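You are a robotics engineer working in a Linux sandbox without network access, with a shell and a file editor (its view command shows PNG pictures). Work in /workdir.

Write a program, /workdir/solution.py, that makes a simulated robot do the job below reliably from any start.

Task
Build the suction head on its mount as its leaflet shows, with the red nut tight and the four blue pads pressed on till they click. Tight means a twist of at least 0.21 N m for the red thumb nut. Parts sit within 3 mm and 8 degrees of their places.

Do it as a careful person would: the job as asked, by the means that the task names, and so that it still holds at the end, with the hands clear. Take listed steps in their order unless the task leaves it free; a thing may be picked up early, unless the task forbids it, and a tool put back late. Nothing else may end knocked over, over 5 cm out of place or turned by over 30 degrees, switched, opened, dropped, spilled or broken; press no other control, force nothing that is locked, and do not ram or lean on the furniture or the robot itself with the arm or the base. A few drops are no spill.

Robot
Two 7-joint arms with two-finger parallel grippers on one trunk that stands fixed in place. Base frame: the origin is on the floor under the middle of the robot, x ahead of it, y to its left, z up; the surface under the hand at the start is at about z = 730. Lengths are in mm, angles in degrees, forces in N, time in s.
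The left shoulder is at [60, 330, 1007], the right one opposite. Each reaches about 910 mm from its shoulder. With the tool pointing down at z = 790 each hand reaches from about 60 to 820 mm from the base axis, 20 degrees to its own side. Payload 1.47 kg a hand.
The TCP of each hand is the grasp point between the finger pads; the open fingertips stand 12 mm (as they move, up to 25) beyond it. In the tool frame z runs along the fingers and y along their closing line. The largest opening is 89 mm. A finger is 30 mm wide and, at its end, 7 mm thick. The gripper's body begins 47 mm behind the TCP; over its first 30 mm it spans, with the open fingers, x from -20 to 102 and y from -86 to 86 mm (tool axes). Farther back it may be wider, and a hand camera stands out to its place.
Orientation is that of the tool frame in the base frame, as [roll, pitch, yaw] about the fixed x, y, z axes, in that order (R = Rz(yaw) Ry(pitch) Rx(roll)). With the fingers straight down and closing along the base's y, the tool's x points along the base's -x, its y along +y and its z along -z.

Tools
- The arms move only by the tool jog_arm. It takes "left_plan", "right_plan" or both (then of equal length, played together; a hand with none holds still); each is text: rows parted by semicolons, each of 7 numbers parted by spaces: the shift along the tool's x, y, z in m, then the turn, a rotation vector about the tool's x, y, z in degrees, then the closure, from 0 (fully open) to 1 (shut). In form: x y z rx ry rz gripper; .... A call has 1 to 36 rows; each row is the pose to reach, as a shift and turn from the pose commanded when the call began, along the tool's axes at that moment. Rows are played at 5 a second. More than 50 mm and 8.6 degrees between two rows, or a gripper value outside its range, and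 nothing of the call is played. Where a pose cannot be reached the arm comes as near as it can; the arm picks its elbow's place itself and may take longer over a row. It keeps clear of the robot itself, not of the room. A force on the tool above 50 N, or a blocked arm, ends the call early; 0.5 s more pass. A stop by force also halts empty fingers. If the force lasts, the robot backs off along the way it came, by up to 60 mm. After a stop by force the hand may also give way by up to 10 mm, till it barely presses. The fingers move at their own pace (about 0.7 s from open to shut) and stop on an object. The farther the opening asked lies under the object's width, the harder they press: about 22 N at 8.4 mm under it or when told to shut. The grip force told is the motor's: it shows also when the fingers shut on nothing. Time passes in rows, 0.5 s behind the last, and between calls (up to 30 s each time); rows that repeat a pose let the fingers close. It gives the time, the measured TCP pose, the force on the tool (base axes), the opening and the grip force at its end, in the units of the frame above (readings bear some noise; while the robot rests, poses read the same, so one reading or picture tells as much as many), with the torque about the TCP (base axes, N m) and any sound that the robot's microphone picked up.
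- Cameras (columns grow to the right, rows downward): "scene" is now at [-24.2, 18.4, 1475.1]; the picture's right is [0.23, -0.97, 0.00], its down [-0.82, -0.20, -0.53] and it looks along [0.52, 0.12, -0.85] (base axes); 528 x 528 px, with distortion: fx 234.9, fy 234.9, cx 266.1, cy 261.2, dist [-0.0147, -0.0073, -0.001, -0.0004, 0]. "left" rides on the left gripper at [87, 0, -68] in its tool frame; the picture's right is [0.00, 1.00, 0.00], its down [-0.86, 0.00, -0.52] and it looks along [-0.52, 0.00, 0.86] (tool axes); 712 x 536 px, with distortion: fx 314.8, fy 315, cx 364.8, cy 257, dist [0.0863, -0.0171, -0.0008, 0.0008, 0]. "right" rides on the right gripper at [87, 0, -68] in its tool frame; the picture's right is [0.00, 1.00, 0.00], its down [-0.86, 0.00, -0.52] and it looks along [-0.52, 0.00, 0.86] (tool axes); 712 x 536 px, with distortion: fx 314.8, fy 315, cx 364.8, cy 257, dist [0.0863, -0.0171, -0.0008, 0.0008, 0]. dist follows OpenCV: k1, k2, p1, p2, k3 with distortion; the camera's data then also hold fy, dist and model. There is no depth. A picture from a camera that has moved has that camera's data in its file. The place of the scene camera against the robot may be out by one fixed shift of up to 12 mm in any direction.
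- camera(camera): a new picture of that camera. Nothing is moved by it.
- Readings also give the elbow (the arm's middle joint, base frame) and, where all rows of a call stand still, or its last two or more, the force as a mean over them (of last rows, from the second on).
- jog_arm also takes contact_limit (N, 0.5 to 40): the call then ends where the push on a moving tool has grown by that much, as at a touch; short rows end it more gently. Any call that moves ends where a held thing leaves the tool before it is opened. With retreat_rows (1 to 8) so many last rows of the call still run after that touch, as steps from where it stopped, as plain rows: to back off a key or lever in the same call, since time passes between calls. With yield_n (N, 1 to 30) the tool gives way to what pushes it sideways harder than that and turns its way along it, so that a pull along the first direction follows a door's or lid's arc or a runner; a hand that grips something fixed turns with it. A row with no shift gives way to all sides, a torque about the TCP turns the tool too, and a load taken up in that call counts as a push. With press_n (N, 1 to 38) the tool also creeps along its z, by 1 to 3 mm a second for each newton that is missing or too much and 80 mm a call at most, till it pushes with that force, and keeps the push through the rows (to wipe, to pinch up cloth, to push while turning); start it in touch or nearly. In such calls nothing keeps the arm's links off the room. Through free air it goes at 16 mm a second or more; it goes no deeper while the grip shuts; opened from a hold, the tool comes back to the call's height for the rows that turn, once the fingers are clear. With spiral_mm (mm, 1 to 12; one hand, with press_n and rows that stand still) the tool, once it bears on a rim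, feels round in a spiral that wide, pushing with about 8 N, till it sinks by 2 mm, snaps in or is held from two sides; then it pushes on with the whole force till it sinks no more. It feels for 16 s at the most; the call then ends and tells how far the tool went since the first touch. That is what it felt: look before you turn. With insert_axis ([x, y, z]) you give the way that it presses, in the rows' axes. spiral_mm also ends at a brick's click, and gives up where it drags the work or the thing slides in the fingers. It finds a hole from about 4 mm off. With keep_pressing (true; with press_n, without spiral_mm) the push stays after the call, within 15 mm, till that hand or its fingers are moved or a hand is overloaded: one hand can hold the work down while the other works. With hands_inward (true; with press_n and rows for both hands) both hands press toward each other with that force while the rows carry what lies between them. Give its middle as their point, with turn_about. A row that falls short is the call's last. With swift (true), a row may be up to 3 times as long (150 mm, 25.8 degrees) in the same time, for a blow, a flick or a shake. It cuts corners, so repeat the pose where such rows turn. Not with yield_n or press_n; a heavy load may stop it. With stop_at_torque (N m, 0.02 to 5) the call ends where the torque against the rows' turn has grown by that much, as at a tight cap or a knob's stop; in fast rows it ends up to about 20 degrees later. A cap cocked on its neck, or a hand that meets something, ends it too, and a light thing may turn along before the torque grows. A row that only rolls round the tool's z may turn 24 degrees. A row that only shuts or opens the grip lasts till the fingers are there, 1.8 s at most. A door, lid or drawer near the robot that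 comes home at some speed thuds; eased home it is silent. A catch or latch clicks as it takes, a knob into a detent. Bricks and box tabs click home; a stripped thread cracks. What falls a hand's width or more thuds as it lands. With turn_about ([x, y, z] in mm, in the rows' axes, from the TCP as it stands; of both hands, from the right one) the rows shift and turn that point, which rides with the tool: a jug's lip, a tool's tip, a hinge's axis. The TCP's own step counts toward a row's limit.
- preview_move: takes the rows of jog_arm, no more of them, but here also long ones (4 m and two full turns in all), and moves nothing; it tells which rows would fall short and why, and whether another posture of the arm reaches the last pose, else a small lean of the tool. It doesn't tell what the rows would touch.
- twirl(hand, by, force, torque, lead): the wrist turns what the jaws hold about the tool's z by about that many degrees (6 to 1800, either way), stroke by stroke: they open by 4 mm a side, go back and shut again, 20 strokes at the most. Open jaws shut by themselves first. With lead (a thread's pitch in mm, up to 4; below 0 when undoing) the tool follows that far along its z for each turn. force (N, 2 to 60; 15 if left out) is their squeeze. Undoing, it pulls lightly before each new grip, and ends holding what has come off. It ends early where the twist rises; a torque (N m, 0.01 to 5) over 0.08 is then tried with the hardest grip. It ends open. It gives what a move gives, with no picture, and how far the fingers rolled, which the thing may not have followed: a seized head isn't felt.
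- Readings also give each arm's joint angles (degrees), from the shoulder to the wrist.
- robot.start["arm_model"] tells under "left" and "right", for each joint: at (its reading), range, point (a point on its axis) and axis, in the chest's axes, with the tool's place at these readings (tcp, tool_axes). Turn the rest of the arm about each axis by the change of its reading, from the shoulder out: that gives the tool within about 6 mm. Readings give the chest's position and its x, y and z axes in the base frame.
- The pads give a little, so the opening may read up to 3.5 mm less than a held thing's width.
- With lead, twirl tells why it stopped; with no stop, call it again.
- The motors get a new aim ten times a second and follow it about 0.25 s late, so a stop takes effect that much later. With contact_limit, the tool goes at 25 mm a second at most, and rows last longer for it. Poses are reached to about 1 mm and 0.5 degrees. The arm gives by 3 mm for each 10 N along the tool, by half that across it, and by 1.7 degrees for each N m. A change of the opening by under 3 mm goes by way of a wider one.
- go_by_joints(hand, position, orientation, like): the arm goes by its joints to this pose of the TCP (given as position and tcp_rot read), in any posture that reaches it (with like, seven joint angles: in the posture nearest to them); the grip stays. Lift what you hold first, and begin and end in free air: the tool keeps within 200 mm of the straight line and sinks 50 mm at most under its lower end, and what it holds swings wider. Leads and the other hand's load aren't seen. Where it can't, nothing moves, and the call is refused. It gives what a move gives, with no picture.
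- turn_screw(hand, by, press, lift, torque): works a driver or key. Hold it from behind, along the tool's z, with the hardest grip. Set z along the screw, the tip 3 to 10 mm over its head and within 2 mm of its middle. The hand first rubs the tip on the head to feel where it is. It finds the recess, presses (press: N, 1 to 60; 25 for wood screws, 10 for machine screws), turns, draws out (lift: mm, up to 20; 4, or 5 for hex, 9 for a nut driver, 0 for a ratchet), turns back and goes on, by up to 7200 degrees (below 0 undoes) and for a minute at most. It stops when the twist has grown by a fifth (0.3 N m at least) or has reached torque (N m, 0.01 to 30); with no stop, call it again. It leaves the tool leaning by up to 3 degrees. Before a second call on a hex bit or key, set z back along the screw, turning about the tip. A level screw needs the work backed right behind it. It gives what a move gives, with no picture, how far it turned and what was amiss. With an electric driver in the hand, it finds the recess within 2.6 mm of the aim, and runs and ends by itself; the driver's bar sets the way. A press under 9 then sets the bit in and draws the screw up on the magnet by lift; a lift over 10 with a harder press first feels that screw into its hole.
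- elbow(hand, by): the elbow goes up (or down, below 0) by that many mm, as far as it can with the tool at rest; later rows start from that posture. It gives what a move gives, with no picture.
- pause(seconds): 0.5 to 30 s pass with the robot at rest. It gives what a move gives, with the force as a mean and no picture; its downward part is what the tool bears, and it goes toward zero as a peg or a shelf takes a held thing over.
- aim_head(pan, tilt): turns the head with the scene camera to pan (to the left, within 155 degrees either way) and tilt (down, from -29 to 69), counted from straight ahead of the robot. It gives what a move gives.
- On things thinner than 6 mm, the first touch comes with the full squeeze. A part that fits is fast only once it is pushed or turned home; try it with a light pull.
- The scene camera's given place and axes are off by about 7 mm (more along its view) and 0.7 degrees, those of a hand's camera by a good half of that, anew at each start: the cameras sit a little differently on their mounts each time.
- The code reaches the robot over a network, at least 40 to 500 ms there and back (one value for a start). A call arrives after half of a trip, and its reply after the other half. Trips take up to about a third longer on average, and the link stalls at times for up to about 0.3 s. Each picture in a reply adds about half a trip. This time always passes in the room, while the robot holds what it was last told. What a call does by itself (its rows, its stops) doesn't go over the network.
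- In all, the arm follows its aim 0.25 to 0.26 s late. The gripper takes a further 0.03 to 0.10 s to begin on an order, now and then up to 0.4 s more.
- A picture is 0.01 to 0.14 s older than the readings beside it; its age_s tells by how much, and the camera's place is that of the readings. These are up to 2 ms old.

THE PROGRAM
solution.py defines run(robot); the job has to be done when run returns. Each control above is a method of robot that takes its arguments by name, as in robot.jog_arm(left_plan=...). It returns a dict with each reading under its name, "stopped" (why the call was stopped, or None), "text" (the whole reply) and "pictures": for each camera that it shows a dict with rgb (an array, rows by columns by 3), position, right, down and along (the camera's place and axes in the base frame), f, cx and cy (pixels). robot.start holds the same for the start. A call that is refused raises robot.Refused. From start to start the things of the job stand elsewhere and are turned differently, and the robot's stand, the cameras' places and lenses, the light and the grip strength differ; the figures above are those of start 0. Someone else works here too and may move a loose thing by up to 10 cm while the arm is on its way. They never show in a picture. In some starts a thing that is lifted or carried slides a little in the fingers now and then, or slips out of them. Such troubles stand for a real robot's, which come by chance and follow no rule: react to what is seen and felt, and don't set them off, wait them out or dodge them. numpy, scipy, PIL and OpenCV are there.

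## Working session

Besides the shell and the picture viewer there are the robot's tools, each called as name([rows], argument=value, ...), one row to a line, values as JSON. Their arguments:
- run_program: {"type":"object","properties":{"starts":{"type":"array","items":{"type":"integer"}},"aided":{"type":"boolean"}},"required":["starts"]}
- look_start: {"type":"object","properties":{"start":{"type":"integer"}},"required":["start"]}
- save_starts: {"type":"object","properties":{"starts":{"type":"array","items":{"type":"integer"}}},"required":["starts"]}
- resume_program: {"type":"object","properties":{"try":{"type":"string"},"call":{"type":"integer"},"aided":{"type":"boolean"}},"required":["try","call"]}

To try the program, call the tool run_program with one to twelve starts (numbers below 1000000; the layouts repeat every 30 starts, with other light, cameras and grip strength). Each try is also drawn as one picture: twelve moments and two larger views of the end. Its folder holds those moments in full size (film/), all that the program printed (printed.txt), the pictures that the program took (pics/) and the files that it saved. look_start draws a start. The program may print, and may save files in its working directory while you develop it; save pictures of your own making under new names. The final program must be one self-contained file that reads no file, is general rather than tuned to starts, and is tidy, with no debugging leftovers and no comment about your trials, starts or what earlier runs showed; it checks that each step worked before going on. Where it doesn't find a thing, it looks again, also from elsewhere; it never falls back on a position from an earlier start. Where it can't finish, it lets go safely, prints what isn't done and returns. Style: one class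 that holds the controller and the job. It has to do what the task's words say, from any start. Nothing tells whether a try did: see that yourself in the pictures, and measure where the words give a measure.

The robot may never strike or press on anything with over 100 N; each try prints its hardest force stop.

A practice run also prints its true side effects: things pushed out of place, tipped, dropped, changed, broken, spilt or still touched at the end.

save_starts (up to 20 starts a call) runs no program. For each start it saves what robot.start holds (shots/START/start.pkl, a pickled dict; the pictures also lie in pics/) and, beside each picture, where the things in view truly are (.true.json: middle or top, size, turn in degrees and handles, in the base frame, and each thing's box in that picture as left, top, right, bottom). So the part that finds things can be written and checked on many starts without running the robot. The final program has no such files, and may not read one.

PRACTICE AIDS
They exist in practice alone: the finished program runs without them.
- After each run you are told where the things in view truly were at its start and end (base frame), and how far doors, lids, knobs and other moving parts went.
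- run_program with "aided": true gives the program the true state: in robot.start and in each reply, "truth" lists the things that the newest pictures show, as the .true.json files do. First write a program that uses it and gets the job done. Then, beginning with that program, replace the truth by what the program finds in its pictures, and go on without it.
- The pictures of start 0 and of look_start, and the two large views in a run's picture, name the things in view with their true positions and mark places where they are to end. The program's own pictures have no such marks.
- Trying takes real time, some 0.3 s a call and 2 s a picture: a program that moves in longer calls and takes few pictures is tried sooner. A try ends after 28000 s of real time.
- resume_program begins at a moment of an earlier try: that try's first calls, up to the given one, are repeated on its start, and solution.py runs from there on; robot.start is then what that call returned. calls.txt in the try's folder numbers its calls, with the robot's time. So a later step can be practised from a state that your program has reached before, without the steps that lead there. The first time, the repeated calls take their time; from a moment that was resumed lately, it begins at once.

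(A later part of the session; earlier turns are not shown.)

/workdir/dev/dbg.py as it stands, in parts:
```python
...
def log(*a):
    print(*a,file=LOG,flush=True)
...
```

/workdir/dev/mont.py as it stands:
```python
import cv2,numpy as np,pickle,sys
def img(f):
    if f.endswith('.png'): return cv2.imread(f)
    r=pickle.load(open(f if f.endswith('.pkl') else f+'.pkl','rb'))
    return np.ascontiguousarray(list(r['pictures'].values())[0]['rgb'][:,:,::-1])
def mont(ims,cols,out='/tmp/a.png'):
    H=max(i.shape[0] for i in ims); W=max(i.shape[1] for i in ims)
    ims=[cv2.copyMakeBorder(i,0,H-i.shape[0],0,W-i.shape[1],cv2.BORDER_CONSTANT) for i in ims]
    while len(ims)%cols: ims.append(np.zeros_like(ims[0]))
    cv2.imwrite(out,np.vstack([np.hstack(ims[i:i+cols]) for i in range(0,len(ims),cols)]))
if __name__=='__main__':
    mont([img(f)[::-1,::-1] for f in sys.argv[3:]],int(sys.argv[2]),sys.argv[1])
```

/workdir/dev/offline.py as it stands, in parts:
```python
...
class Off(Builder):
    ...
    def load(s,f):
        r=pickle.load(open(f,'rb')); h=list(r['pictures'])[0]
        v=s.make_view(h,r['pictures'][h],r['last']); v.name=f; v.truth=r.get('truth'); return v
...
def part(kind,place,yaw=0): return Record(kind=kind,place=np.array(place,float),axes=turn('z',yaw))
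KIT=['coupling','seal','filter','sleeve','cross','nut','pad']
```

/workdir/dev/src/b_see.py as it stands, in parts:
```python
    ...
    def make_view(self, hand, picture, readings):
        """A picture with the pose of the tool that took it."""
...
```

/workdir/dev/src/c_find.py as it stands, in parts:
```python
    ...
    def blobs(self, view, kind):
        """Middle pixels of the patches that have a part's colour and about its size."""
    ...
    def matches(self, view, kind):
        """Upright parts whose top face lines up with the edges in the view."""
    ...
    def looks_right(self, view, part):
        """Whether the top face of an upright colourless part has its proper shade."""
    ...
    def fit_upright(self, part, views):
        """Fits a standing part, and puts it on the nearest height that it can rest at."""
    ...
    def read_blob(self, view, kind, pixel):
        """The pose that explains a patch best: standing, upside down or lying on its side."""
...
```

```bash
cd /workdir && cat >> dev/offline.py <<'E'
import os
def shot(run,n):
    """(Off, view) of camera call n of a try"""
    d=f'/workdir/runs/{run}'
    ns=sorted(int(os.path.basename(f)[1:-4]) for f in glob.glob(d+'/v*.pkl'))
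    pics=sorted((f for f in glob.glob(d+'/pics/*.png') if not os.path.basename(f).startswith('000') and 'scene' not in f),key=lambda f:int(os.path.basename(f).split('_')[0]))
    r=pickle.load(open(f'{d}/v{n:03d}.pkl','rb')); h=list(r['pictures'])[0]; f=pics[len(pics)-len(ns)+ns.index(n)]; assert h in f,(f,h)
    o=Off(); o.cameras={k:Record(**c) for k,c in r['cams'].items()}
    for k in o.cameras: o.cameras[k].error=r['err'][k]
    v=o.make_view(h,dict(r['pictures'][h],rgb=cv2.imread(f)[...,::-1]),r['last']); v.truth=r.get('truth'); v.name=f; v.last=r['last']
    if 'mem' in r: vars(o).update(r['mem'])
    return o,v
def raw(v): return np.ascontiguousarray(v.image[...,::-1].astype(np.uint8))
E
cat > /tmp/t.py <<'E'
exec(open('/workdir/dev/offline.py').read())
import re
L=open('/workdir/runs/017_start42/log.txt').read(); i=L.index('STEP 9'); n=int(re.search(r'(\d+) camera',L[i:]).group(1)); print(n)
ims=[]
for run,n,k in (('017_start42',54,'coupling'),('017_start42',n,'pad'),('017_start65',227,'pad')):
    o,v=shot(run,n); ims.append(raw(v)); print(v.name)
    if k=='pad':
        print(list(o.blobs(v,k)))
        for px in o.blobs(v,k): p=o.read_blob(v,k,px); print(p.place,p.score,p.shown)
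    else:
        for p in o.matches(v,k): ok=o.looks_right(v,p); o.fit_upright(p,[v]); print(p.place,ok,p.score,p.shown)
cv2.imwrite('/tmp/m.png',np.hstack(ims))
E
python3 /tmp/t.py
```

```text
442
/workdir/runs/017_start42/pics/070_left.png
[557.85 139.56 730.  ] True 0.2839506172839506 1.0
[578.99 336.22 730.  ] True 0.2 1.0
[464.77 173.87 730.  ] False 0.6428571428571429 0.6746987951807228
[499.63 337.83 730.  ] True 0.2619047619047619 1.0
[485.31 -11.65 730.  ] False 0.32142857142857145 1.0
[380.91 206.27 730.  ] False 0.8571428571428571 0.5
[376.19 -59.67 730.  ] False 0.24705882352941178 1.0
[512.81 -19.78 730.  ] False 0.25 1.0
[348.18  24.23 730.  ] False 0.4411764705882353 0.40476190476190477
[400.1 149.7 730. ] False 0.29310344827586204 0.6904761904761905
[663.17 212.57 730.  ] False 0.3157894736842105 0.7037037037037037
[383.9   34.75 730.  ] False 0.4444444444444444 0.5357142857142857
/workdir/runs/017_start42/pics/489_right.png
[(618.6358695652174, 376.6721014492753), (33.64206151288445, 146.20160709337767)]
[ 355.49 -455.43  738.  ] 0.42 0.5378787878787878
[402.52  27.53 741.56] 0.3716129032258064 0.8188405797101449
/workdir/runs/017_start65/pics/268_left.png
[(585.4771460423634, 462.03010033444815), (363.0471817971818, 224.0628898128898)]
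[ 447.38 -123.51  730.  ] 0.0 0
[648.38 234.08 741.54] 0.22555555555555556 1.0
```

View /tmp/m.png

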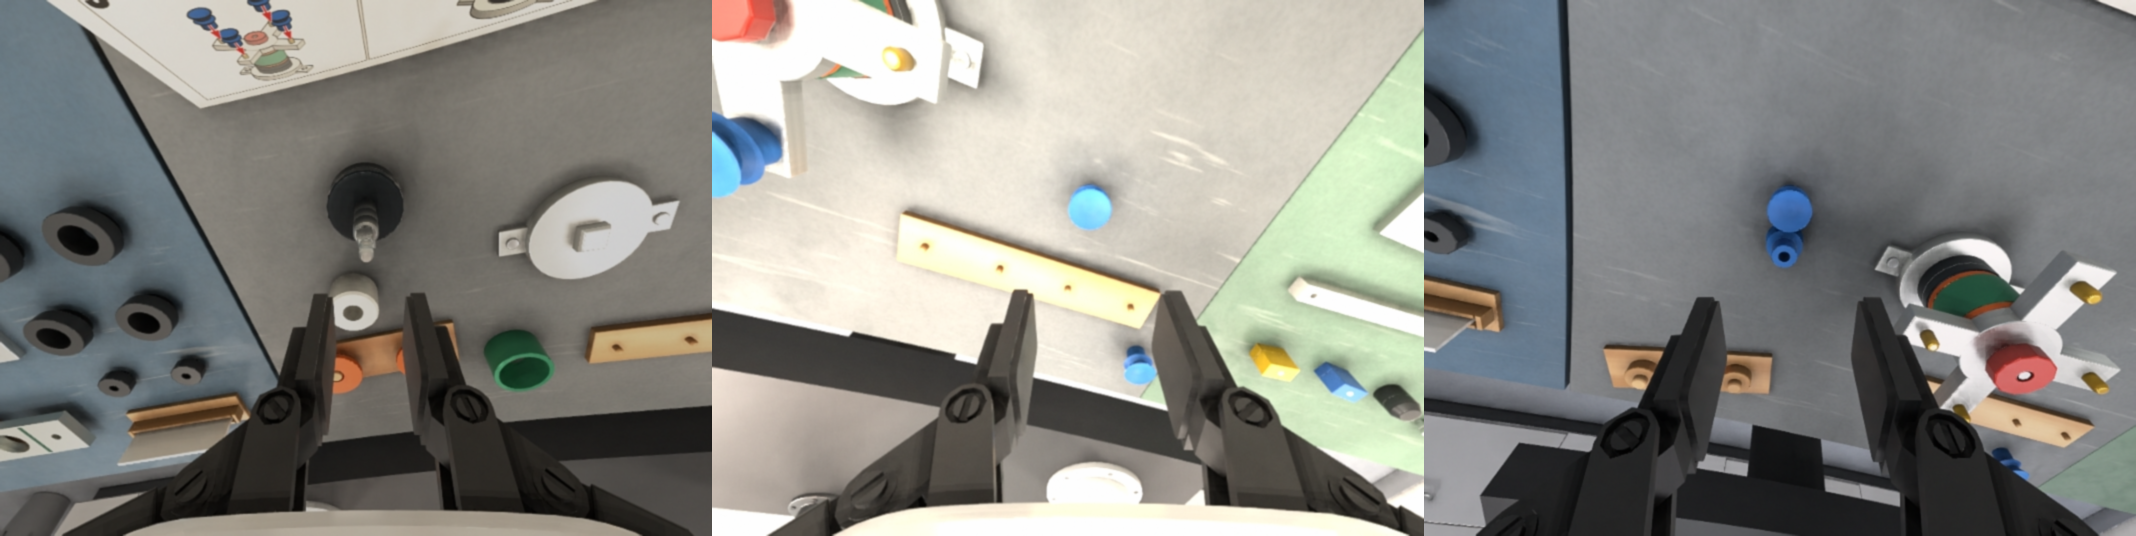

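```bash
cd /workdir; wc -l dev/src/*; cat dev/src/a_head* dev/src/a_init* dev/src/b_see*
```

```text
   80 dev/src/a_head.py
   27 dev/src/a_init.py
  190 dev/src/b_see.py
  160 dev/src/c_find.py
  235 dev/src/d_move.py
  260 dev/src/e_job.py
  181 dev/src/f_build.py
 1133 total
"""Builds the suction head on its mount.

Order of the leaflet: coupling, seal, filter, sleeve, seal, cross, red nut, four pads.
Everything is found with the hand cameras, by fitting the parts' outlines to the pictures.
Lengths are in mm, angles in degrees, places in the base frame.
"""
from types import SimpleNamespace as Record

import cv2
import numpy as np
from scipy.spatial.transform import Rotation

HANDS = ("left", "right")
SHOULDERS = {"left": np.array([60.0, 330.0, 1007.0]), "right": np.array([60.0, -330.0, 1007.0])}
UP = np.array([0.0, 0.0, 1.0])
TABLE = 730.0

# Outer profiles (radius, height over the underside) of the round bodies.
PROFILES = {
    "mount": [(41.7, 0), (41.7, 11.7)],
    "coupling": [(27.7, 0.5), (27.7, 19.6)],
    "seal": [(26.8, 0), (26.8, 4.8)],
    "filter": [(21.7, 1.5), (21.7, 27.6), (19.2, 30)],
    "sleeve": [(26.7, 0), (26.7, 29.7)],
    "cross": [(27.8, 0), (27.8, 11.7)],
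    "nut": [(15.4, 4.5), (15.4, 14.7)],
    "pad": [(9.2, 0), (9.2, 11), (13.9, 15), (9, 19), (14.9, 27)],
}
# Hue, hue tolerance and least saturation of the coloured parts.
TINTS = {"seal": (20, 8, 0.53), "sleeve": (151, 22, 0.32), "nut": (2, 10, 0.3),
         "pad": (215, 14, 0.46), "wood": (33, 10, 0.24)}
# Range of brightness of the others, which are all but colourless.
GREYS = {"mount": (0.4, 1.1), "coupling": (0.0, 0.68), "filter": (0.5, 1.1), "cross": (0.4, 1.1)}
# Heights at which an upright part may rest: on the table, on a board, on its pedestal.
RESTS = {"pad": np.array([0.0, 8.0]), "seal": np.array([0.0, 8.0, 15.8])}
NIPPLES = 54.0 * np.array([[1, 0, 0], [0, 1, 0], [-1, 0, 0], [0, -1, 0]])
# Width across the fingers, height of the held spot, and how far the fingertips pass that spot.
GRIPS = {"coupling": (9.6, 66.5, 5.0), "seal": (53.8, 2.5, 4.5), "filter": (43.3, 21.0, 9.0),
         "sleeve": (52.8, 21.0, 9.0), "cross": (60.8, 6.0, 3.8), "nut": (31.2, 9.5, 5.5), "pad": (29.0, 27.0, 16.0)}
# The leaflet's steps: part, height of its underside when seated, and how far it slides down a close fit.
STEPS = [("coupling", 12.0, 9.0), ("seal", 31.8, 51.0), ("filter", 36.7, 46.0), ("sleeve", 36.7, 31.0),
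         ("seal", 66.7, 16.0), ("cross", 71.7, 27.0), ("nut", 83.6, 7.0), *[("pad", 83.6, 10.0)] * 4]
ORDER = [kind for kind, _, _ in STEPS]
KEYED = ("coupling", "cross")      # these sit on a square
THREAD = 8.0                # how far above its seat the nut takes the thread
PITCH = 1.25
TRAVEL = TABLE + 160.0


def turn(axis, degrees):
    return Rotation.from_euler(axis, degrees, degrees=True).as_matrix()


def wrap(angle, period=360.0):
    return (angle + period / 2) % period - period / 2


def heading(vector):
    return np.degrees(np.arctan2(vector[1], vector[0]))


def circle(radius, height, count=24, shift=0.0):
    angles = (np.arange(count) + shift) * 2 * np.pi / count
    return np.c_[radius * np.cos(angles), radius * np.sin(angles), np.full(count, height)]


def tool_axes(yaw, tilt):
    """Tool frame with its camera side toward yaw and its fingers leaning that way by tilt."""
    return turn("z", yaw) @ turn("y", -tilt) @ np.diag([1.0, -1.0, -1.0])


def fingertip(width):
    """How far the fingertips stand beyond the TCP at an opening."""
    return np.sqrt(55.0 ** 2 - (width / 2 - 9.0) ** 2) - 30.0


class Setback(Exception):
    """A step did not go as it should."""


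class Builder:
    """Sees, moves and builds."""

    def __init__(self, robot):
        self.robot = robot
        self.state = robot.start
        self.shapes = self.make_shapes()
        self.cameras = {}
        for hand in HANDS:
            picture = robot.start["pictures"][hand]
            tool = Rotation.from_euler("xyz", self.state[hand + "_tcp_rot"], degrees=True).as_matrix()
            self.cameras[hand] = Record(given=tool.T @ np.array([picture["right"], picture["down"], picture["along"]]).T,
                                        place=tool.T @ (np.array(picture["position"]) - self.state[hand + "_position"]),
                                        error=np.zeros(7))
        self.aims = {hand: self.pose(hand) for hand in HANDS}
        self.openings = {hand: 89.0 for hand in HANDS}
        self.mount = self.leaflet = self.held = self.area = None
        self.mounts = {}            # the mount as each hand measures it
        self.parts = []             # loose parts
        self.built = []             # seated parts
        self.overview = []          # the last pictures of the whole bench
        self.boards = np.zeros((0, 3))
        self.blocked = []           # poses that an arm did not get to
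        self.placed = False         # whether the part of the present step has been put on
        self.recovered = 0
        self.clicked = False        # whether it has been heard to snap in

    # ------------------------------------------------------------------ shapes

    @staticmethod
    def lathe(profile, creases=False, count=48):
        """Edge samples of a round body: point, tangent, both faces' normals, crease flag."""
        def ring(radial, height, shift=0.0):
            return circle(radial, height, count, shift)
        corners = np.array([(0, profile[0][1]), *profile, (0, profile[-1][1])], float)
        steps = np.diff(corners, axis=0)
        lengths = np.linalg.norm(steps, axis=1)
        steps /= lengths[:, None]
        rows = []
        for i, (radius, height) in enumerate(profile):
            (r0, z0), (r1, z1) = steps[i], steps[i + 1]
            crease = np.full(count, creases and i == len(profile) - 1)
            rows.append(np.c_[ring(radius, height), ring(1, 0, count / 4), ring(z0, -r0), ring(z1, -r1), crease])
            for along in np.arange(2.0, lengths[i + 1] - 1, 2.5) if i + 1 < len(profile) else ():
                rows.append(np.c_[ring(radius + along * r1, height + along * z1), ring(r1, z1),
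                                  ring(z1, -r1, -0.5), ring(z1, -r1, 0.5), np.zeros(count)])
        return np.vstack(rows)

    @staticmethod
    def lugs(yaws, inner, outer, half, height):
        """Edge samples round the tops of straight arms that stand out from a hub."""
        side = np.arange(inner + 2, outer - 1, 3.0)
        rows = [[x, s * half, height, 1, 0, 0, 0, s, 0, 0, 0, 1, 1] for x in side for s in (-1, 1)]
        rows += [[outer, y, height, 0, 1, 0, 1, 0, 0, 0, 0, 1, 1] for y in np.linspace(2 - half, half - 2, 7)]
        rows = np.array(rows, float)
        return np.vstack([np.c_[(rows[:, :12].reshape(-1, 3) @ turn("z", yaw).T).reshape(-1, 12), rows[:, 12]]
                          for yaw in yaws])

    def make_shapes(self):
        shapes = {kind: self.lathe(profile, kind == "coupling") for kind, profile in PROFILES.items()}
        disc, hub = (self.lathe(PROFILES[kind], True, 72) for kind in ("mount", "cross"))
        shapes["mount"] = np.vstack([disc[disc[:, 12] > 0], self.lugs((0, 180), 42, 61.9, 11.8, 4.3)])
        hub = hub[(hub[:, 12] > 0) & (np.abs(hub[:, :2]).min(axis=1) > 13)]
        shapes["cross"] = np.vstack([hub, self.lugs((0, 90, 180, 270), 26, 66.8, 10.8, 11.5)])
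        return shapes

    # ------------------------------------------------------------------ pictures

    def make_view(self, hand, picture, readings):
        """A picture with the pose of the tool that took it."""
        given = np.array([picture["right"], picture["down"], picture["along"]]).T
        image = cv2.GaussianBlur(np.asarray(picture["rgb"], np.float32), (0, 0), 0.7)
        return Record(hand=hand, image=image, hsv=cv2.cvtColor(image / 255, cv2.COLOR_RGB2HSV),
                      tcp=np.array(readings[hand + "_position"], float),
                      tool=Rotation.from_matrix(given @ self.cameras[hand].given.T).as_matrix(),
                      width=readings[hand + "_grip_width"], dist=np.array(picture["dist"], float),
                      lens=np.array([[picture["f"], 0, picture["cx"]], [0, picture["fy"], picture["cy"]], [0, 0, 1]]))

    def eye(self, view):
        """Place and axes of the camera of a view, with the calibration applied."""
        camera = self.cameras[view.hand]
        axes = view.tool @ camera.given
        place = view.tcp + view.tool @ camera.place + axes @ camera.error[:3] + UP * camera.error[6]
        return place, axes @ Rotation.from_rotvec(camera.error[3:6]).as_matrix()

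    def project(self, view, points):
        place, axes = self.eye(view)
        local = (points - place) @ axes
        x, y = np.clip(local[:, :2] / np.maximum(local[:, 2:], 1.0), -1.6, 1.6).T
        k1, k2, p1, p2, k3 = view.dist
        r2 = x * x + y * y
        gain = 1 + r2 * (k1 + r2 * (k2 + r2 * k3))
        bent = np.c_[x * gain + 2 * p1 * x * y + p2 * (r2 + 2 * x * x), y * gain + 2 * p2 * x * y + p1 * (r2 + 2 * y * y)]
        return bent * np.diag(view.lens)[:2] + view.lens[:2, 2]

    def on_plane(self, view, pixel, height):
        """Where the ray through a pixel meets a level plane, or None."""
        place, axes = self.eye(view)
        ray = axes @ np.r_[cv2.undistortPoints(np.array([[pixel]], float), view.lens, view.dist).ravel(), 1]
        return place + ray * (height - place[2]) / ray[2] if ray[2] < -0.3 else None

    def visible(self, view, points, margin=6):
        """Which points lie in the picture and are not hidden by the gripper."""
        pixels = self.project(view, points)
        seen = np.all((pixels > margin) & (pixels < np.array(view.image.shape[1::-1]) - margin), axis=1)
        tcp = view.tcp + UP * self.cameras[view.hand].error[6]
        start, ends = (self.eye(view)[0] - tcp) @ view.tool, (points - tcp) @ view.tool
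        for x in (17.0, 0.0, -17.0):
            share = (start[0] - x) / np.maximum(start[0] - ends[:, 0], 1e-6)
            _, y, z = (start + (ends - start) * share[:, None]).T
            back, beside = fingertip(view.width) + 1.5 - z, np.abs(y) - view.width / 2
            finger = (back > 0) & (beside > -0.5) & (beside < 11 + 0.5 * back)
            seen &= ~((share < 1) & (finger | (z < -38)))
        return seen

    def colours_at(self, view, points):
        """The colours that the view shows at some points; not a number where they are hidden."""
        pixels = self.project(view, points)[None].astype(np.float32)
        return np.where(self.visible(view, points)[:, None], cv2.remap(view.image, pixels, None, cv2.INTER_LINEAR)[0], np.nan)

    @staticmethod
    def tinted(kind, hsv):
        hue, tolerance, saturation = TINTS[kind]
        return (np.abs(wrap(hsv[..., 0] - hue)) < tolerance) & (hsv[..., 1] > saturation) & (hsv[..., 2] > 0.06)

    def from_above(self, view, centre, half, scale=1.5):
        """The picture redrawn as a map of the level plane through centre: colours, validity, places."""
        ticks = np.arange(-half, half + 0.1, scale)
        places = centre + np.dstack([*np.meshgrid(ticks, ticks, indexing="ij"), np.zeros((len(ticks),) * 2)])
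        pixels = self.project(view, places.reshape(-1, 3)).reshape(len(ticks), -1, 2).astype(np.float32)
        valid = self.visible(view, places.reshape(-1, 3)).reshape(len(ticks), -1)
        return cv2.remap(view.image, pixels, None, cv2.INTER_LINEAR, borderMode=cv2.BORDER_REPLICATE), valid, places

    # ------------------------------------------------------------------ fitting outlines

    def outline(self, view, part):
        """The part's edge samples that the view should show: places, pixels and outward normals."""
        shape = self.shapes[part.kind]
        points = shape[:, :3] @ part.axes.T + part.place
        tangents, first, second = (shape[:, i:i + 3] @ part.axes.T for i in (3, 6, 9))
        toward = self.eye(view)[0] - points
        front, other = (first * toward).sum(axis=1) > 0, (second * toward).sum(axis=1) > 0
        keep = (front != other) | (front & other & (shape[:, 12] > 0))
        points, tangents, outward = points[keep], tangents[keep], (first + second)[keep]
        pixels = self.project(view, points)
        normals = (self.project(view, points + 0.2 * tangents) - pixels)[:, ::-1] * [1, -1]
        normals /= np.linalg.norm(normals, axis=1, keepdims=True) + 1e-9
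        normals *= np.sign(((self.project(view, points + 0.2 * outward) - pixels) * normals).sum(axis=1))[:, None]
        keep = self.visible(view, points)
        share = keep.mean()
        if part.kind == "pad":
            rings = [self.project(view, circle(r, z) @ part.axes.T + part.place) for r, z in PROFILES["pad"]]
            for pair in zip(rings, rings[1:]):
                hull = cv2.convexHull(np.vstack(pair).astype(np.float32))
                keep &= np.array([cv2.pointPolygonTest(hull, tuple(p), False) < 0 for p in pixels + normals])
        return points[keep], pixels[keep], normals[keep], share

    def find_edges(self, view, kind, pixels, normals, reach):
        """Offsets along the normals to the likeliest edges, and which of them are real."""
        offsets = np.arange(-reach - 3, reach + 3.1, 0.5)
        lines = (pixels[:, None] + offsets[None, :, None] * normals[:, None]).astype(np.float32)
        colours = np.clip(cv2.remap(view.image, lines, None, cv2.INTER_CUBIC, borderMode=cv2.BORDER_REPLICATE), 0, 255)
        slope = np.linalg.norm(colours[:, 6:-4] - colours[:, 4:-6], axis=2)
        offsets = offsets[5:-5]
        if kind in TINTS:
            inside = self.tinted(kind, cv2.cvtColor(colours / 255, cv2.COLOR_RGB2HSV))
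            fitting = (inside[:, :-10] | inside[:, 2:-8]) & ~inside[:, 10:]
        elif kind == "filter":
            fitting = colours[:, :-10].min(axis=2) > colours[:, 10:].min(axis=2) + 10
        else:
            fitting = np.ones(slope.shape, bool)
        before, peak, after = slope[:, :-2], slope[:, 1:-1], slope[:, 2:]
        merit = np.sqrt(peak) * np.exp(-0.5 * (offsets[1:-1] / reach) ** 2)
        merit *= (peak >= before) & (peak > after) & (peak > 5) & fitting[:, 1:-1]
        best = (np.arange(len(pixels)), merit.argmax(axis=1))
        fine = 0.25 * (before - after)[best] / np.minimum((before - 2 * peak + after)[best], -1e-6)
        return offsets[1:-1][best[1]] + fine, merit[best] > 0

    def fit(self, parts, views, spreads, reaches=(8, 6, 4, 3, 2, 2), frame=np.eye(3), calibrate=None):
        """Moves the parts' outlines onto the edges in the views, and with them one camera if asked.

        spreads tells how far each part may stray: three shifts and three turns along the axes of frame.
        Each part gets a score: the share of its outline that was found.
        """
        size = 6 * len(parts)
        stray = np.r_[np.ravel(np.array([*spreads, (4, 4, 4, 0.5, 0.5, 0.5)]) * np.repeat([1, np.pi / 180], 3)), 2.0]
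        gone = np.r_[np.zeros(size), self.cameras[calibrate].error if calibrate else np.zeros(7)]
        for reach in reaches:
            normal, pull = np.diag(stray ** -2.0), -gone / stray ** 2
            for i, part in enumerate(parts):
                hits = total = part.shown = 0
                for view in views:
                    points, pixels, normals, share = self.outline(view, part)
                    if share < 0.4 or len(points) < 12:
                        continue
                    errors, real = self.find_edges(view, part.kind, pixels, normals, reach)
                    hits, total = hits + np.sum(real & (np.abs(errors) < 1)), total + len(points)
                    part.shown = max(part.shown, share)
                    place, axes = self.eye(view)
                    local = (points - place) @ axes
                    sense = np.c_[normals, -(normals * local[:, :2]).sum(axis=1) / local[:, 2]] * view.lens[0, 0] / local[:, 2:]
                    rows = np.zeros((len(points), size + 7))
                    rows[:, 6 * i:6 * i + 6] = np.c_[sense @ axes.T @ frame, np.cross(points - part.place, sense @ axes.T) @ frame]
                    if calibrate:
                        rows[:, size:] = np.c_[-sense, -np.cross(local, sense), -sense @ axes[2]]
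                    weights = real / (1 + (errors / max(0.4, reach / 5)) ** 2)
                    normal += rows.T @ (rows * weights[:, None])
                    pull += rows.T @ (weights * errors)
                part.score = hits / max(total, 1)
            step = np.linalg.solve(normal, pull)
            gone += step
            for part, change in zip(parts, step[:size].reshape(-1, 6)):
                part.place = part.place + frame @ change[:3]
                part.axes = Rotation.from_rotvec(frame @ change[3:]).as_matrix() @ part.axes
            if calibrate:
                self.cameras[calibrate].error = gone[size:].copy()
```

```bash
cd /workdir; cat dev/src/c_find*
```

```text
    # ------------------------------------------------------------------ finding things

    @staticmethod
    def middle(part):
        return part.place + part.axes[:, 2] * PROFILES[part.kind][-1][1] / 2

    @staticmethod
    def lowest(part):
        """Height of the part's lowest point."""
        rise = part.axes[2, 2]
        rings = [(0, 0), *PROFILES[part.kind]]
        return part.place[2] + min(z * rise - r * np.sqrt(max(0.0, 1 - rise ** 2)) for r, z in rings)

    def laid(self, kind, view, pixel, axes):
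        """A part with these axes, resting on the table where a pixel shows its middle."""
        part = Record(kind=kind, place=np.zeros(3), axes=axes)
        part.place[2] = TABLE - self.lowest(part)
        part.place = part.place + self.on_plane(view, pixel, self.middle(part)[2]) - self.middle(part)
        return part

    def blobs(self, view, kind):
        """Middle pixels of the patches that have a part's colour and about its size."""
        if kind in TINTS:
            mask = self.tinted(kind, view.hsv)
        else:
            mask = (view.hsv[..., 1] < 0.2) & (view.hsv[..., 2] > 1.3 * np.median(view.hsv[..., 2]))
        mask = cv2.morphologyEx(mask.astype(np.uint8), cv2.MORPH_OPEN, np.ones((3, 3)))
        for contour in cv2.findContours(mask, cv2.RETR_EXTERNAL, cv2.CHAIN_APPROX_SIMPLE)[0]:
            moments = cv2.moments(cv2.convexHull(contour))
            if moments["m00"] < 80:
                continue
            pixel = (moments["m10"] / moments["m00"], moments["m01"] / moments["m00"])
            spot = self.on_plane(view, pixel, TABLE + 15)
            if spot is not None and self.before_leaflet(spot) > 0:
                place, axes = self.eye(view)
                radius = max(r for r, _ in PROFILES[kind]) * view.lens[0, 0] / ((spot - place) @ axes[:, 2])
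                if 0.5 < moments["m00"] / (np.pi * radius ** 2) < 2.6:
                    yield pixel

    def matches(self, view, kind):
        """Upright parts whose top face lines up with the edges in the view."""
        shape = self.shapes[kind]
        radius, height = PROFILES[kind][-1]
        top = shape[(shape[:, 12] > 0) | (shape[:, 2] == height)]
        if kind == "filter":
            top = top * np.r_[[21 / radius] * 2, np.ones(11)]
        above = self.eye(view)[0][2] - TABLE
        centre = self.on_plane(view, (view.lens[0, 2], 0.8 * view.lens[1, 2]), TABLE + height)
        colours, valid, places = self.from_above(view, centre, min(1.1 * above, 420))
        grey = colours.mean(axis=2)
        dx, dy = cv2.Sobel(grey, cv2.CV_32F, 0, 1) / 8, cv2.Sobel(grey, cv2.CV_32F, 1, 0) / 8
        field = [cv2.GaussianBlur(f * valid / (dx * dx + dy * dy + 12), (0, 0), 0.8) for f in (dx * dx - dy * dy, 2 * dx * dy)]
        yaws = {"mount": range(0, 180, 10), "cross": range(0, 90, 5)}.get(kind, [0])
        scores = []
        for yaw in yaws:
            cells = tuple(np.round((top[:, :3] @ turn("z", yaw).T)[:, :2].T / 1.5).astype(int) + 48)
            angles = 2 * (np.arctan2(top[:, 4], top[:, 3]) + np.radians(yaw + 90))
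            kernels = np.zeros((2, 97, 97), np.float32)
            np.add.at(kernels[0], cells, np.cos(angles) / len(top))
            np.add.at(kernels[1], cells, np.sin(angles) / len(top))
            scores.append(sum(cv2.filter2D(f, -1, k, borderType=cv2.BORDER_CONSTANT) for f, k in zip(field, kernels)))
        best = np.max(scores, axis=0)
        peaks = np.argwhere((best == cv2.dilate(best, np.ones((21, 21)))) & (best > 0.25))
        for i, j in sorted(peaks, key=lambda cell: -best[tuple(cell)])[:12]:
            if self.before_leaflet(places[i, j]) > 0:
                yaw = yaws[int(np.argmax([score[i, j] for score in scores]))]
                yield Record(kind=kind, place=places[i, j] - UP * height, axes=turn("z", yaw))

    def looks_right(self, view, part):
        """Whether the top face of an upright colourless part has its proper shade."""
        radius, height = PROFILES[part.kind][-1]
        face = np.vstack([circle(share * radius, height) for share in (0.7, 0.9)]) + part.place
        pixels = self.project(view, face[self.visible(view, face)]).astype(int)
        if len(pixels) < 24:
            return False
        hsv = view.hsv[pixels[:, 1], pixels[:, 0]]
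        _, saturation, value = np.median(hsv, axis=0)
        darkest, brightest = GREYS[part.kind]
        return (darkest < value < brightest and saturation < (0.42 if value < 0.4 else 0.25)
                and self.tinted("sleeve", hsv).mean() < 0.15)

    def fit_upright(self, part, views):
        """Fits a standing part, and puts it on the nearest height that it can rest at."""
        if part.kind in RESTS:
            self.fit([part], views, [(6, 6, 8, 0.01, 0.01, 0.01)], (8, 6, 4, 3, 2))
            rest = min(TABLE + RESTS[part.kind], key=lambda height: abs(height - part.place[2]))
            sight = part.place - self.eye(views[0])[0]
            part.place = part.place + sight * (rest - part.place[2]) / sight[2]
        self.fit([part], views, [(6, 6, 0.1, 0.01, 0.01, 0.01 if part.kind in TINTS else 8)])
        return part

    def read_blob(self, view, kind, pixel):
        """The pose that explains a patch best: standing, upside down or lying on its side."""
        poses = [self.fit_upright(self.laid(kind, view, pixel, np.eye(3)), [view])] if kind in TINTS else []
        if kind == "seal" or poses and poses[0].score > 0.9:
            return poses[0]
        others = [turn("z", yaw) @ turn("y", 82 if kind == "pad" else 90) for yaw in range(0, 360 if kind == "pad" else 180, 30)]
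        for axes in others + [turn("x", 180)] * (kind == "pad"):
            part = self.laid(kind, view, pixel, axes)
            loose = axes[2, 2] > -0.5
            self.fit([part], [view], [(5, 5, 1.0 if loose else 0.1, *([3, 3, 15] if loose else [0.01] * 3))])
            part.score -= 0.08
            poses.append(part)
        return max(poses, key=lambda part: part.score)

    def detect(self, views, kinds):
        """The loose parts of these kinds that the views show, best first."""
        found = []
        for view in views:
            for kind in kinds:
                seen = []
                if kind in GREYS:
                    seen = [self.fit_upright(part, [view]) for part in self.matches(view, kind) if self.looks_right(view, part)]
                if kind in TINTS or kind == "filter" and not any(part.score > 0.55 for part in seen):
                    seen += [self.read_blob(view, kind, pixel) for pixel in self.blobs(view, kind)]
                built = [self.project(view, self.middle(part)[None]) for part in self.built if part.kind == kind]
                for part in seen:
                    pixel = self.project(view, self.middle(part)[None])
                    if part.score > 0.5 and part.shown > 0.7 and all(np.linalg.norm(pixel - other) > 20 for other in built):
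                        part.view = view
                        found.append(part)
        found.sort(key=lambda part: -part.score * part.shown)
        return [part for i, part in enumerate(found) if all(self.apart(part, other) > 22 for other in found[:i])]

    def apart(self, part, other):
        return np.linalg.norm((self.middle(part) - self.middle(other))[:2])

    def find_leaflet(self, views):
        """The foot of the leaflet behind the mount: a long straight step from dark to bright."""
        contrast, leaflet = 12.0, None
        for view in views:
            colours, valid, places = self.from_above(view, self.mount.place + [200, 0, 0], 150, 2.0)
            grey = np.where(valid, colours.min(axis=2), np.nan).astype(np.float32)
            for yaw in range(-16, 17, 2):
                spin = cv2.getRotationMatrix2D((75, 75), -yaw, 1)
                turned = cv2.warpAffine(grey, spin, (151, 151), flags=cv2.INTER_NEAREST, borderValue=np.nan)
                step = np.nan_to_num(turned[4:] - turned[:-4])
                strength = np.percentile(step[:, 15:-15], 45, axis=1)
                row = int(np.argmax(strength >= 0.8 * strength.max()))
                if strength.max() > contrast:
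                    away, along, _ = turn("z", yaw).T
                    contrast, leaflet = strength.max(), Record(away=away, along=along, foot=places[75, 75] + away * 2.0 * (row - 72))
        if leaflet:
            ticks, steps = np.arange(-450, 451, 5), []
            for view in views:
                rims = [leaflet.foot + ticks[:, None] * leaflet.along + side * leaflet.away for side in (-12, 8, 16)]
                before, *behind = (self.colours_at(view, rim).min(axis=1) for rim in rims)
                steps.append(np.maximum(*behind) - before)
            bare = np.convolve(np.fmax.reduce(steps) < 0.3 * contrast, np.ones(7), "same") > 6.5
            leaflet.ends = ticks[bare & (ticks < -80)].max(initial=-450), ticks[bare & (ticks > 80)].min(initial=450)
        return leaflet

    def before_leaflet(self, points):
        """Distance of points in front of the leaning leaflet, or beside it."""
        if self.leaflet is None:
            return np.full(np.shape(points)[:-1], 1000.0)
        beyond, along = ((points - self.leaflet.foot) @ axis for axis in (self.leaflet.away, self.leaflet.along))
        beside = np.maximum(self.leaflet.ends[0] - along, along - self.leaflet.ends[1])
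        return np.maximum(0.31 * (points[..., 2] - TABLE) - 0.94 * beyond, np.minimum(beside, 100 - beside))
```

```bash
cd /workdir; cat dev/src/d_move*
```

```text
    # ------------------------------------------------------------------ moving

    @staticmethod
    def bearing(hand, place):
        return heading(place - SHOULDERS[hand])

    def pose(self, hand):
        """The measured pose, with the yaw counted the way the wrist is wound."""
        place = np.array(self.state[hand + "_position"], float) + UP * self.cameras[hand].error[6]
        axes = Rotation.from_euler("xyz", self.state[hand + "_tcp_rot"], degrees=True).as_matrix()
        wound = self.bearing(hand, place) + self.state[hand + "_joint angles"][6] * (1 if hand == "left" else -1)
        return Record(hand=hand, place=place, axes=axes, yaw=wound + wrap(heading(axes[:, 1]) + 90 - wound),
                      tilt=np.degrees(np.arctan2(axes[2, 0], -axes[2, 2])))

    def goal(self, hand, place=None, yaw=None, tilt=None, height=None):
        """A pose to go to; what is not given stays as it was last aimed at."""
        last = self.aims[hand]
        place = np.array(last.place if place is None else place, float)
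        place[2] = place[2] if height is None else height
        bearing = self.bearing(hand, place)
        yaw = last.yaw if yaw is None else bearing + wrap(yaw - bearing)
        tilt = last.tilt if tilt is None else tilt
        return Record(hand=hand, place=place, yaw=yaw, tilt=tilt, axes=tool_axes(yaw, tilt))

    def move(self, *goals, step=None, opening=None, hold=1, limit=None):
        """Moves straight to the goals. With a force limit, tells whether a touch ended the move."""
        starts = [self.pose(goal.hand) for goal in goals]
        pace = step or (22.0 if self.held else 32.0)
        count = max(max(np.linalg.norm(goal.place - start.place) / pace,
                        np.hypot(goal.yaw - start.yaw, goal.tilt - start.tilt) / 5.6, 1) for goal, start in zip(goals, starts))
        shares = np.arange(1, np.ceil(count) + 1) / np.ceil(count)
        if step is None:
            shares = shares * shares * (3 - 2 * shares)
        rows = np.r_[shares, np.ones(hold)]
        arguments = {} if limit is None else {"contact_limit": limit}
        for goal, start in zip(goals, starts):
            self.openings[goal.hand] = self.openings[goal.hand] if opening is None else opening
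            self.aims[goal.hand] = goal
            plan = []
            for share in rows[:36]:
                axes = tool_axes(start.yaw + share * (goal.yaw - start.yaw), start.tilt + share * (goal.tilt - start.tilt))
                plan.append([*start.axes.T @ (goal.place - start.place) * share / 1000,
                             *Rotation.from_matrix(start.axes.T @ axes).as_rotvec(degrees=True),
                             np.clip(1 - self.openings[goal.hand] / 89, 0, 1)])
            arguments[goal.hand + "_plan"] = "; ".join(" ".join(f"{value:.5f}" for value in row) for row in plan)
        self.state = self.robot.jog_arm(**arguments)
        stopped = self.state["stopped"]
        self.clicked |= any(sound in line for line in self.state["text"].splitlines() if line.startswith("heard")
                            for sound in ("snap", "click"))
        if self.held and self.state[self.held.hand + "_grip_width"] < self.held.width - 6:
            lost, self.held = self.held, None
            raise Setback(f"the {lost.kind} slipped out of the fingers")
        if stopped and limit is None:
            raise Setback(stopped)
        if not stopped and len(shares) > 36:
            return self.move(*goals, step=step, hold=hold, limit=limit)
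        for goal in goals if not stopped else ():
            now = self.pose(goal.hand)
            if np.linalg.norm(now.place - goal.place) > 15 or np.hypot(now.yaw - goal.yaw, now.tilt - goal.tilt) > 4:
                self.blocked.append(goal)
                raise Setback(f"the {goal.hand} arm fell short of its goal")
        return bool(stopped)

    def settle(self, goal, within=0.4, limit=6):
        """Comes down onto a pose in small steps, till the hand stands right over it."""
        for above in (3.0, 1.5, 0.0, 0.0, 0.0):
            if self.move(self.goal(goal.hand, goal.place + UP * above, goal.yaw, goal.tilt), step=5, limit=limit):
                return False
            if np.linalg.norm((self.pose(goal.hand).place - goal.place)[:2]) < within:
                break
        return True

    def ease(self, hand):
        """Gives way to what pushes on the hand, so that it does not jump when the fingers open."""
        for _ in range(3):
            force = np.array(self.state[hand + "_contact_force"])
            if np.linalg.norm(force) > 4:
                self.move(self.goal(hand, self.pose(hand).place + force * [0.15, 0.15, 0.3]))

    def grip(self, hand, opening):
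        """Sets the fingers where the hand stands, and gives the width that they come to."""
        self.move(self.goal(hand, self.pose(hand).place), opening=opening, hold=3)
        return self.state[hand + "_grip_width"]

    def rise(self, hand, height=TRAVEL, step=None):
        place = self.pose(hand).place
        if place[2] < height - 3:
            self.move(self.goal(hand, place, height=height), step=step, hold=0)

    def travel(self, goal, opening=None):
        """Goes to a pose in free air, once the other hand is out of the way."""
        other = HANDS[goal.hand == "left"]
        self.rise(goal.hand, min(TRAVEL, goal.place[2]))
        if np.linalg.norm(self.pose(other).place - self.parking(other).place) > 30:
            self.rise(other)
            self.move(self.parking(other), hold=0)
        self.move(goal, opening=opening, hold=2)

    def parking(self, hand):
        place = SHOULDERS[hand] * [0, 1.5, 1] + [400, 0, 0]
        return self.goal(hand, place, self.bearing(hand, place), 0)

    def look(self, hand):
        return self.make_view(hand, self.robot.camera(camera=hand)["pictures"][hand], self.state)

    # ------------------------------------------------------------------ planning poses

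    @staticmethod
    def stretch(hand, place, axes):
        """Distance from the shoulder to the wrist at a pose; the arm is straight at about 640."""
        x, y, z = (SHOULDERS[hand] - place) @ axes
        return np.hypot(np.hypot(x, y) - 76, z + 247)

    def within_reach(self, hand, place, yaw, tilt):
        """A goal, drawn toward the shoulder as far as the arm needs it."""
        goal = self.goal(hand, place, yaw, tilt)
        while self.stretch(hand, goal.place, goal.axes) > 620:
            goal = self.goal(hand, goal.place - 10 * turn("z", self.bearing(hand, goal.place))[:, 0], yaw, tilt)
        return goal

    def builders(self):
        """The hands that can work straight down at the seat of the present step."""
        place = np.r_[self.seated(len(self.built)).place[:2], TRAVEL]
        stretches = {hand: self.stretch(hand, place, tool_axes(0, 0)) for hand in HANDS}
        return [hand for hand in HANDS if stretches[hand] < max(615, min(*stretches.values(), 634) + 1)]

    def columns(self, parts):
        """The mount, the boards and these parts as upright columns: x, y, radius, top."""
        rows = [(x, y, 4, z) for x, y, z in self.boards]
        for part in [self.mount, *parts]:
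            radius, height = max(r for r, _ in PROFILES[part.kind]), PROFILES[part.kind][-1][1]
            if abs(part.axes[2, 2]) < 0.9:
                rows.append((*self.middle(part)[:2], np.hypot(radius, height / 2), self.middle(part)[2] + radius))
                continue
            rows.append((*part.place[:2], radius, self.middle(part)[2] + height / 2))
            extras = {"mount": [(0, 0, 14, 20), (50, 0, 16, 7), (-50, 0, 16, 7)], "coupling": [(0, 0, 8, 86)],
                      "cross": [(*place[:2] * share, 14, 22) for place in NIPPLES for share in (0.65, 1.04)]}
            rows += [(*(part.place + part.axes @ [x, y, 0])[:2], r, part.place[2] + z) for x, y, r, z in extras.get(part.kind, ())]
        return np.array(rows)

    @staticmethod
    def gripper(width, opening):
        """Points on the fingers, the body and the wrist, in the tool frame."""
        fingers = [(x, side * (opening / 2 + out * (7 + 0.45 * back)), fingertip(width) - back)
                   for x in (-15, 0, 15) for side in (-1, 1) for out in (0, 1) for back in (0, 10, 20, 35, 50)]
        body = [(x, y, -47) for x in np.linspace(-20, 102, 12) for y in np.linspace(-1, 1, 13) * (86 if x < 30 else 48)]
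        camera = [(114, y, z) for y in (-45, 0, 45) for z in (-65, -95)]
        return np.vstack([fingers, body, camera, circle(55, -80), circle(60, -130), circle(70, -200), circle(110, -250)])

    def clearance(self, points, columns):
        """The least distance of some points from the columns and the leaflet."""
        columns = columns[np.linalg.norm(columns[:, :2] - points[0, :2], axis=1) < np.where(columns[:, 3] < TABLE + 10, 150, 400)]
        beside = np.linalg.norm(points[:, None, :2] - columns[:, :2], axis=2) - columns[:, 2]
        return min(np.maximum(beside, points[:, 2:] - columns[:, 3]).min(initial=99), self.before_leaflet(points).min() - 4)

    def best_pose(self, goals, width, opening, others, reach=622, margin=2):
        """Of these goals, the one that is easiest to reach and leaves most room, or None."""
        shape, columns, ranked = self.gripper(width, opening), self.columns(others), []
        for goal in goals:
            stretches = [self.stretch(goal.hand, np.r_[goal.place[:2], z], goal.axes) for z in (goal.place[2], TRAVEL)]
            wrist = abs(goal.yaw - self.bearing(goal.hand, goal.place))
            if max(stretches) > reach or min(stretches) < 170 or wrist > (135 if abs(goal.tilt) < 25 else 105):
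                continue
            if any(goal.hand == bad.hand and np.linalg.norm((goal.place - bad.place)[:2]) < 50
                   and np.hypot(goal.yaw - bad.yaw, 2 * (goal.tilt - bad.tilt)) < 25 for bad in self.blocked):
                continue
            idle = np.linalg.norm(self.aims[goal.hand].place - self.parking(goal.hand).place) < 30
            strain = max(max(stretches) - 560, 8 * (max(stretches) - 605), 220 - min(stretches), 0) / 25
            ranked.append(((wrist / 70) ** 2 + abs(goal.tilt) / 5 + 3 * (goal.tilt != 0) + strain + idle, goal))
        least, best = np.inf, None
        for cost, goal in sorted(ranked, key=lambda pair: pair[0]):
            if cost - 12 >= least:
                break
            room = self.clearance(shape @ goal.axes.T + goal.place, columns)
            if room > margin and cost - min(room, 12) < least:
                least, best = cost - min(room, 12), goal
        return best

    def grasp(self, part, hand, yaw, tilt):
        """The pose from which a hand grips a part."""
        width, height, past = GRIPS[part.kind]
        floor = min(part.place[2] + height - past, part.place[2] + 1.5 if part.kind != "coupling" else np.inf)
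        if part.axes[2, 2] < 0.9 or abs(tilt) > 25:
            height, past = (21.0, 12.0) if part.kind == "pad" else (PROFILES[part.kind][-1][1] / 2, 8.0)
            floor = TABLE
        axes = tool_axes(yaw, tilt)
        spot = part.place + part.axes[:, 2] * height
        corner = spot[2] + past * axes[2, 2] - 15 * abs(axes[2, 0])
        lift = max(0, max(floor, TABLE + 1.5) - corner)
        return self.goal(hand, spot - (fingertip(width) - past) * axes[:, 2] + UP * lift, yaw, tilt)

    @staticmethod
    def hold(part, pose, width):
        """How a part sits in a hand that grips it from a pose."""
        return Record(kind=part.kind, hand=pose.hand, width=width, pose=pose,
                      offset=(part.place - pose.place) @ pose.axes, axes=pose.axes.T @ part.axes)

    @staticmethod
    def upright_tilt(held):
        """The tilt of the tool at which a held part stands upright."""
        x, _, z = held.axes[:, 2]
        return wrap(np.degrees(np.arctan2(x, -z)) - 15, 180 if held.kind in ("seal", "filter", "sleeve", "nut") else 360) + 15

    def plan_seat(self, held):
        """The pose in which a hand holds its part upright on the present seat, or None."""
        target, tilt = self.seated(len(self.built), held.hand), self.upright_tilt(held)
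        if abs(tilt) > (6 if held.kind == "seal" else 27):
            return None
        target.place[2] += THREAD * (held.kind == "nut")
        tilt *= abs(tilt) > 1.5
        first = heading(target.axes[:, 0]) - heading(tool_axes(0, tilt) @ held.axes[:, 0])
        yaws = first + np.arange(0, 360, 90 if held.kind in KEYED else 15)
        goals = [self.goal(held.hand, target.place - tool_axes(yaw, tilt) @ held.offset, yaw, tilt) for yaw in yaws]
        others = self.parts + [part for part in self.built if part.kind in ("nut", "pad")]
        return self.best_pose(goals, held.width, held.width + 15, others, reach=634 if held is self.held else 612 if tilt else 628)

    def plan_grasp(self, part, others, direct, margin=2):
        """A grasp that lets the part go straight onto the mount, or else one to set it down anew."""
        lean, width = np.degrees(np.arccos(np.clip(part.axes[2, 2], -1, 1))), GRIPS[part.kind][0]
        if lean < 20:
            square = part.kind == "cross" or hasattr(part, "skew")
            yaws = heading(part.axes[:, 0]) + 45 * (part.kind == "cross") + np.arange(0, 360, 90 if square else 10)
            ways = [(hand, tilt) for hand in HANDS for tilt in (0, 8, 16, 22, -8, -16)]
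            if direct:
                ways = [(hand, tilt) for hand, tilt in ways if (tilt == 0 or part.kind != "coupling")
                        and self.plan_seat(self.hold(part, self.grasp(part, hand, yaws[0], tilt), width))]
            ways = [(hand, yaw, tilt) for hand, tilt in ways for yaw in yaws]
        elif direct:
            return None
        else:
            ends = range(0, 360, 15) if lean > 150 else heading(part.axes[:, 2]) + np.array([0, 180][:1 + (part.kind != "pad")])
            lean = min(lean, 90)
            ways = [(hand, *way) for hand in HANDS for yaw in ends for way in ((yaw, -lean / 3), (yaw + 180, 2 * lean / 3))]
        return self.best_pose([self.grasp(part, *way) for way in ways], width, width + 18, others, margin=margin)
```

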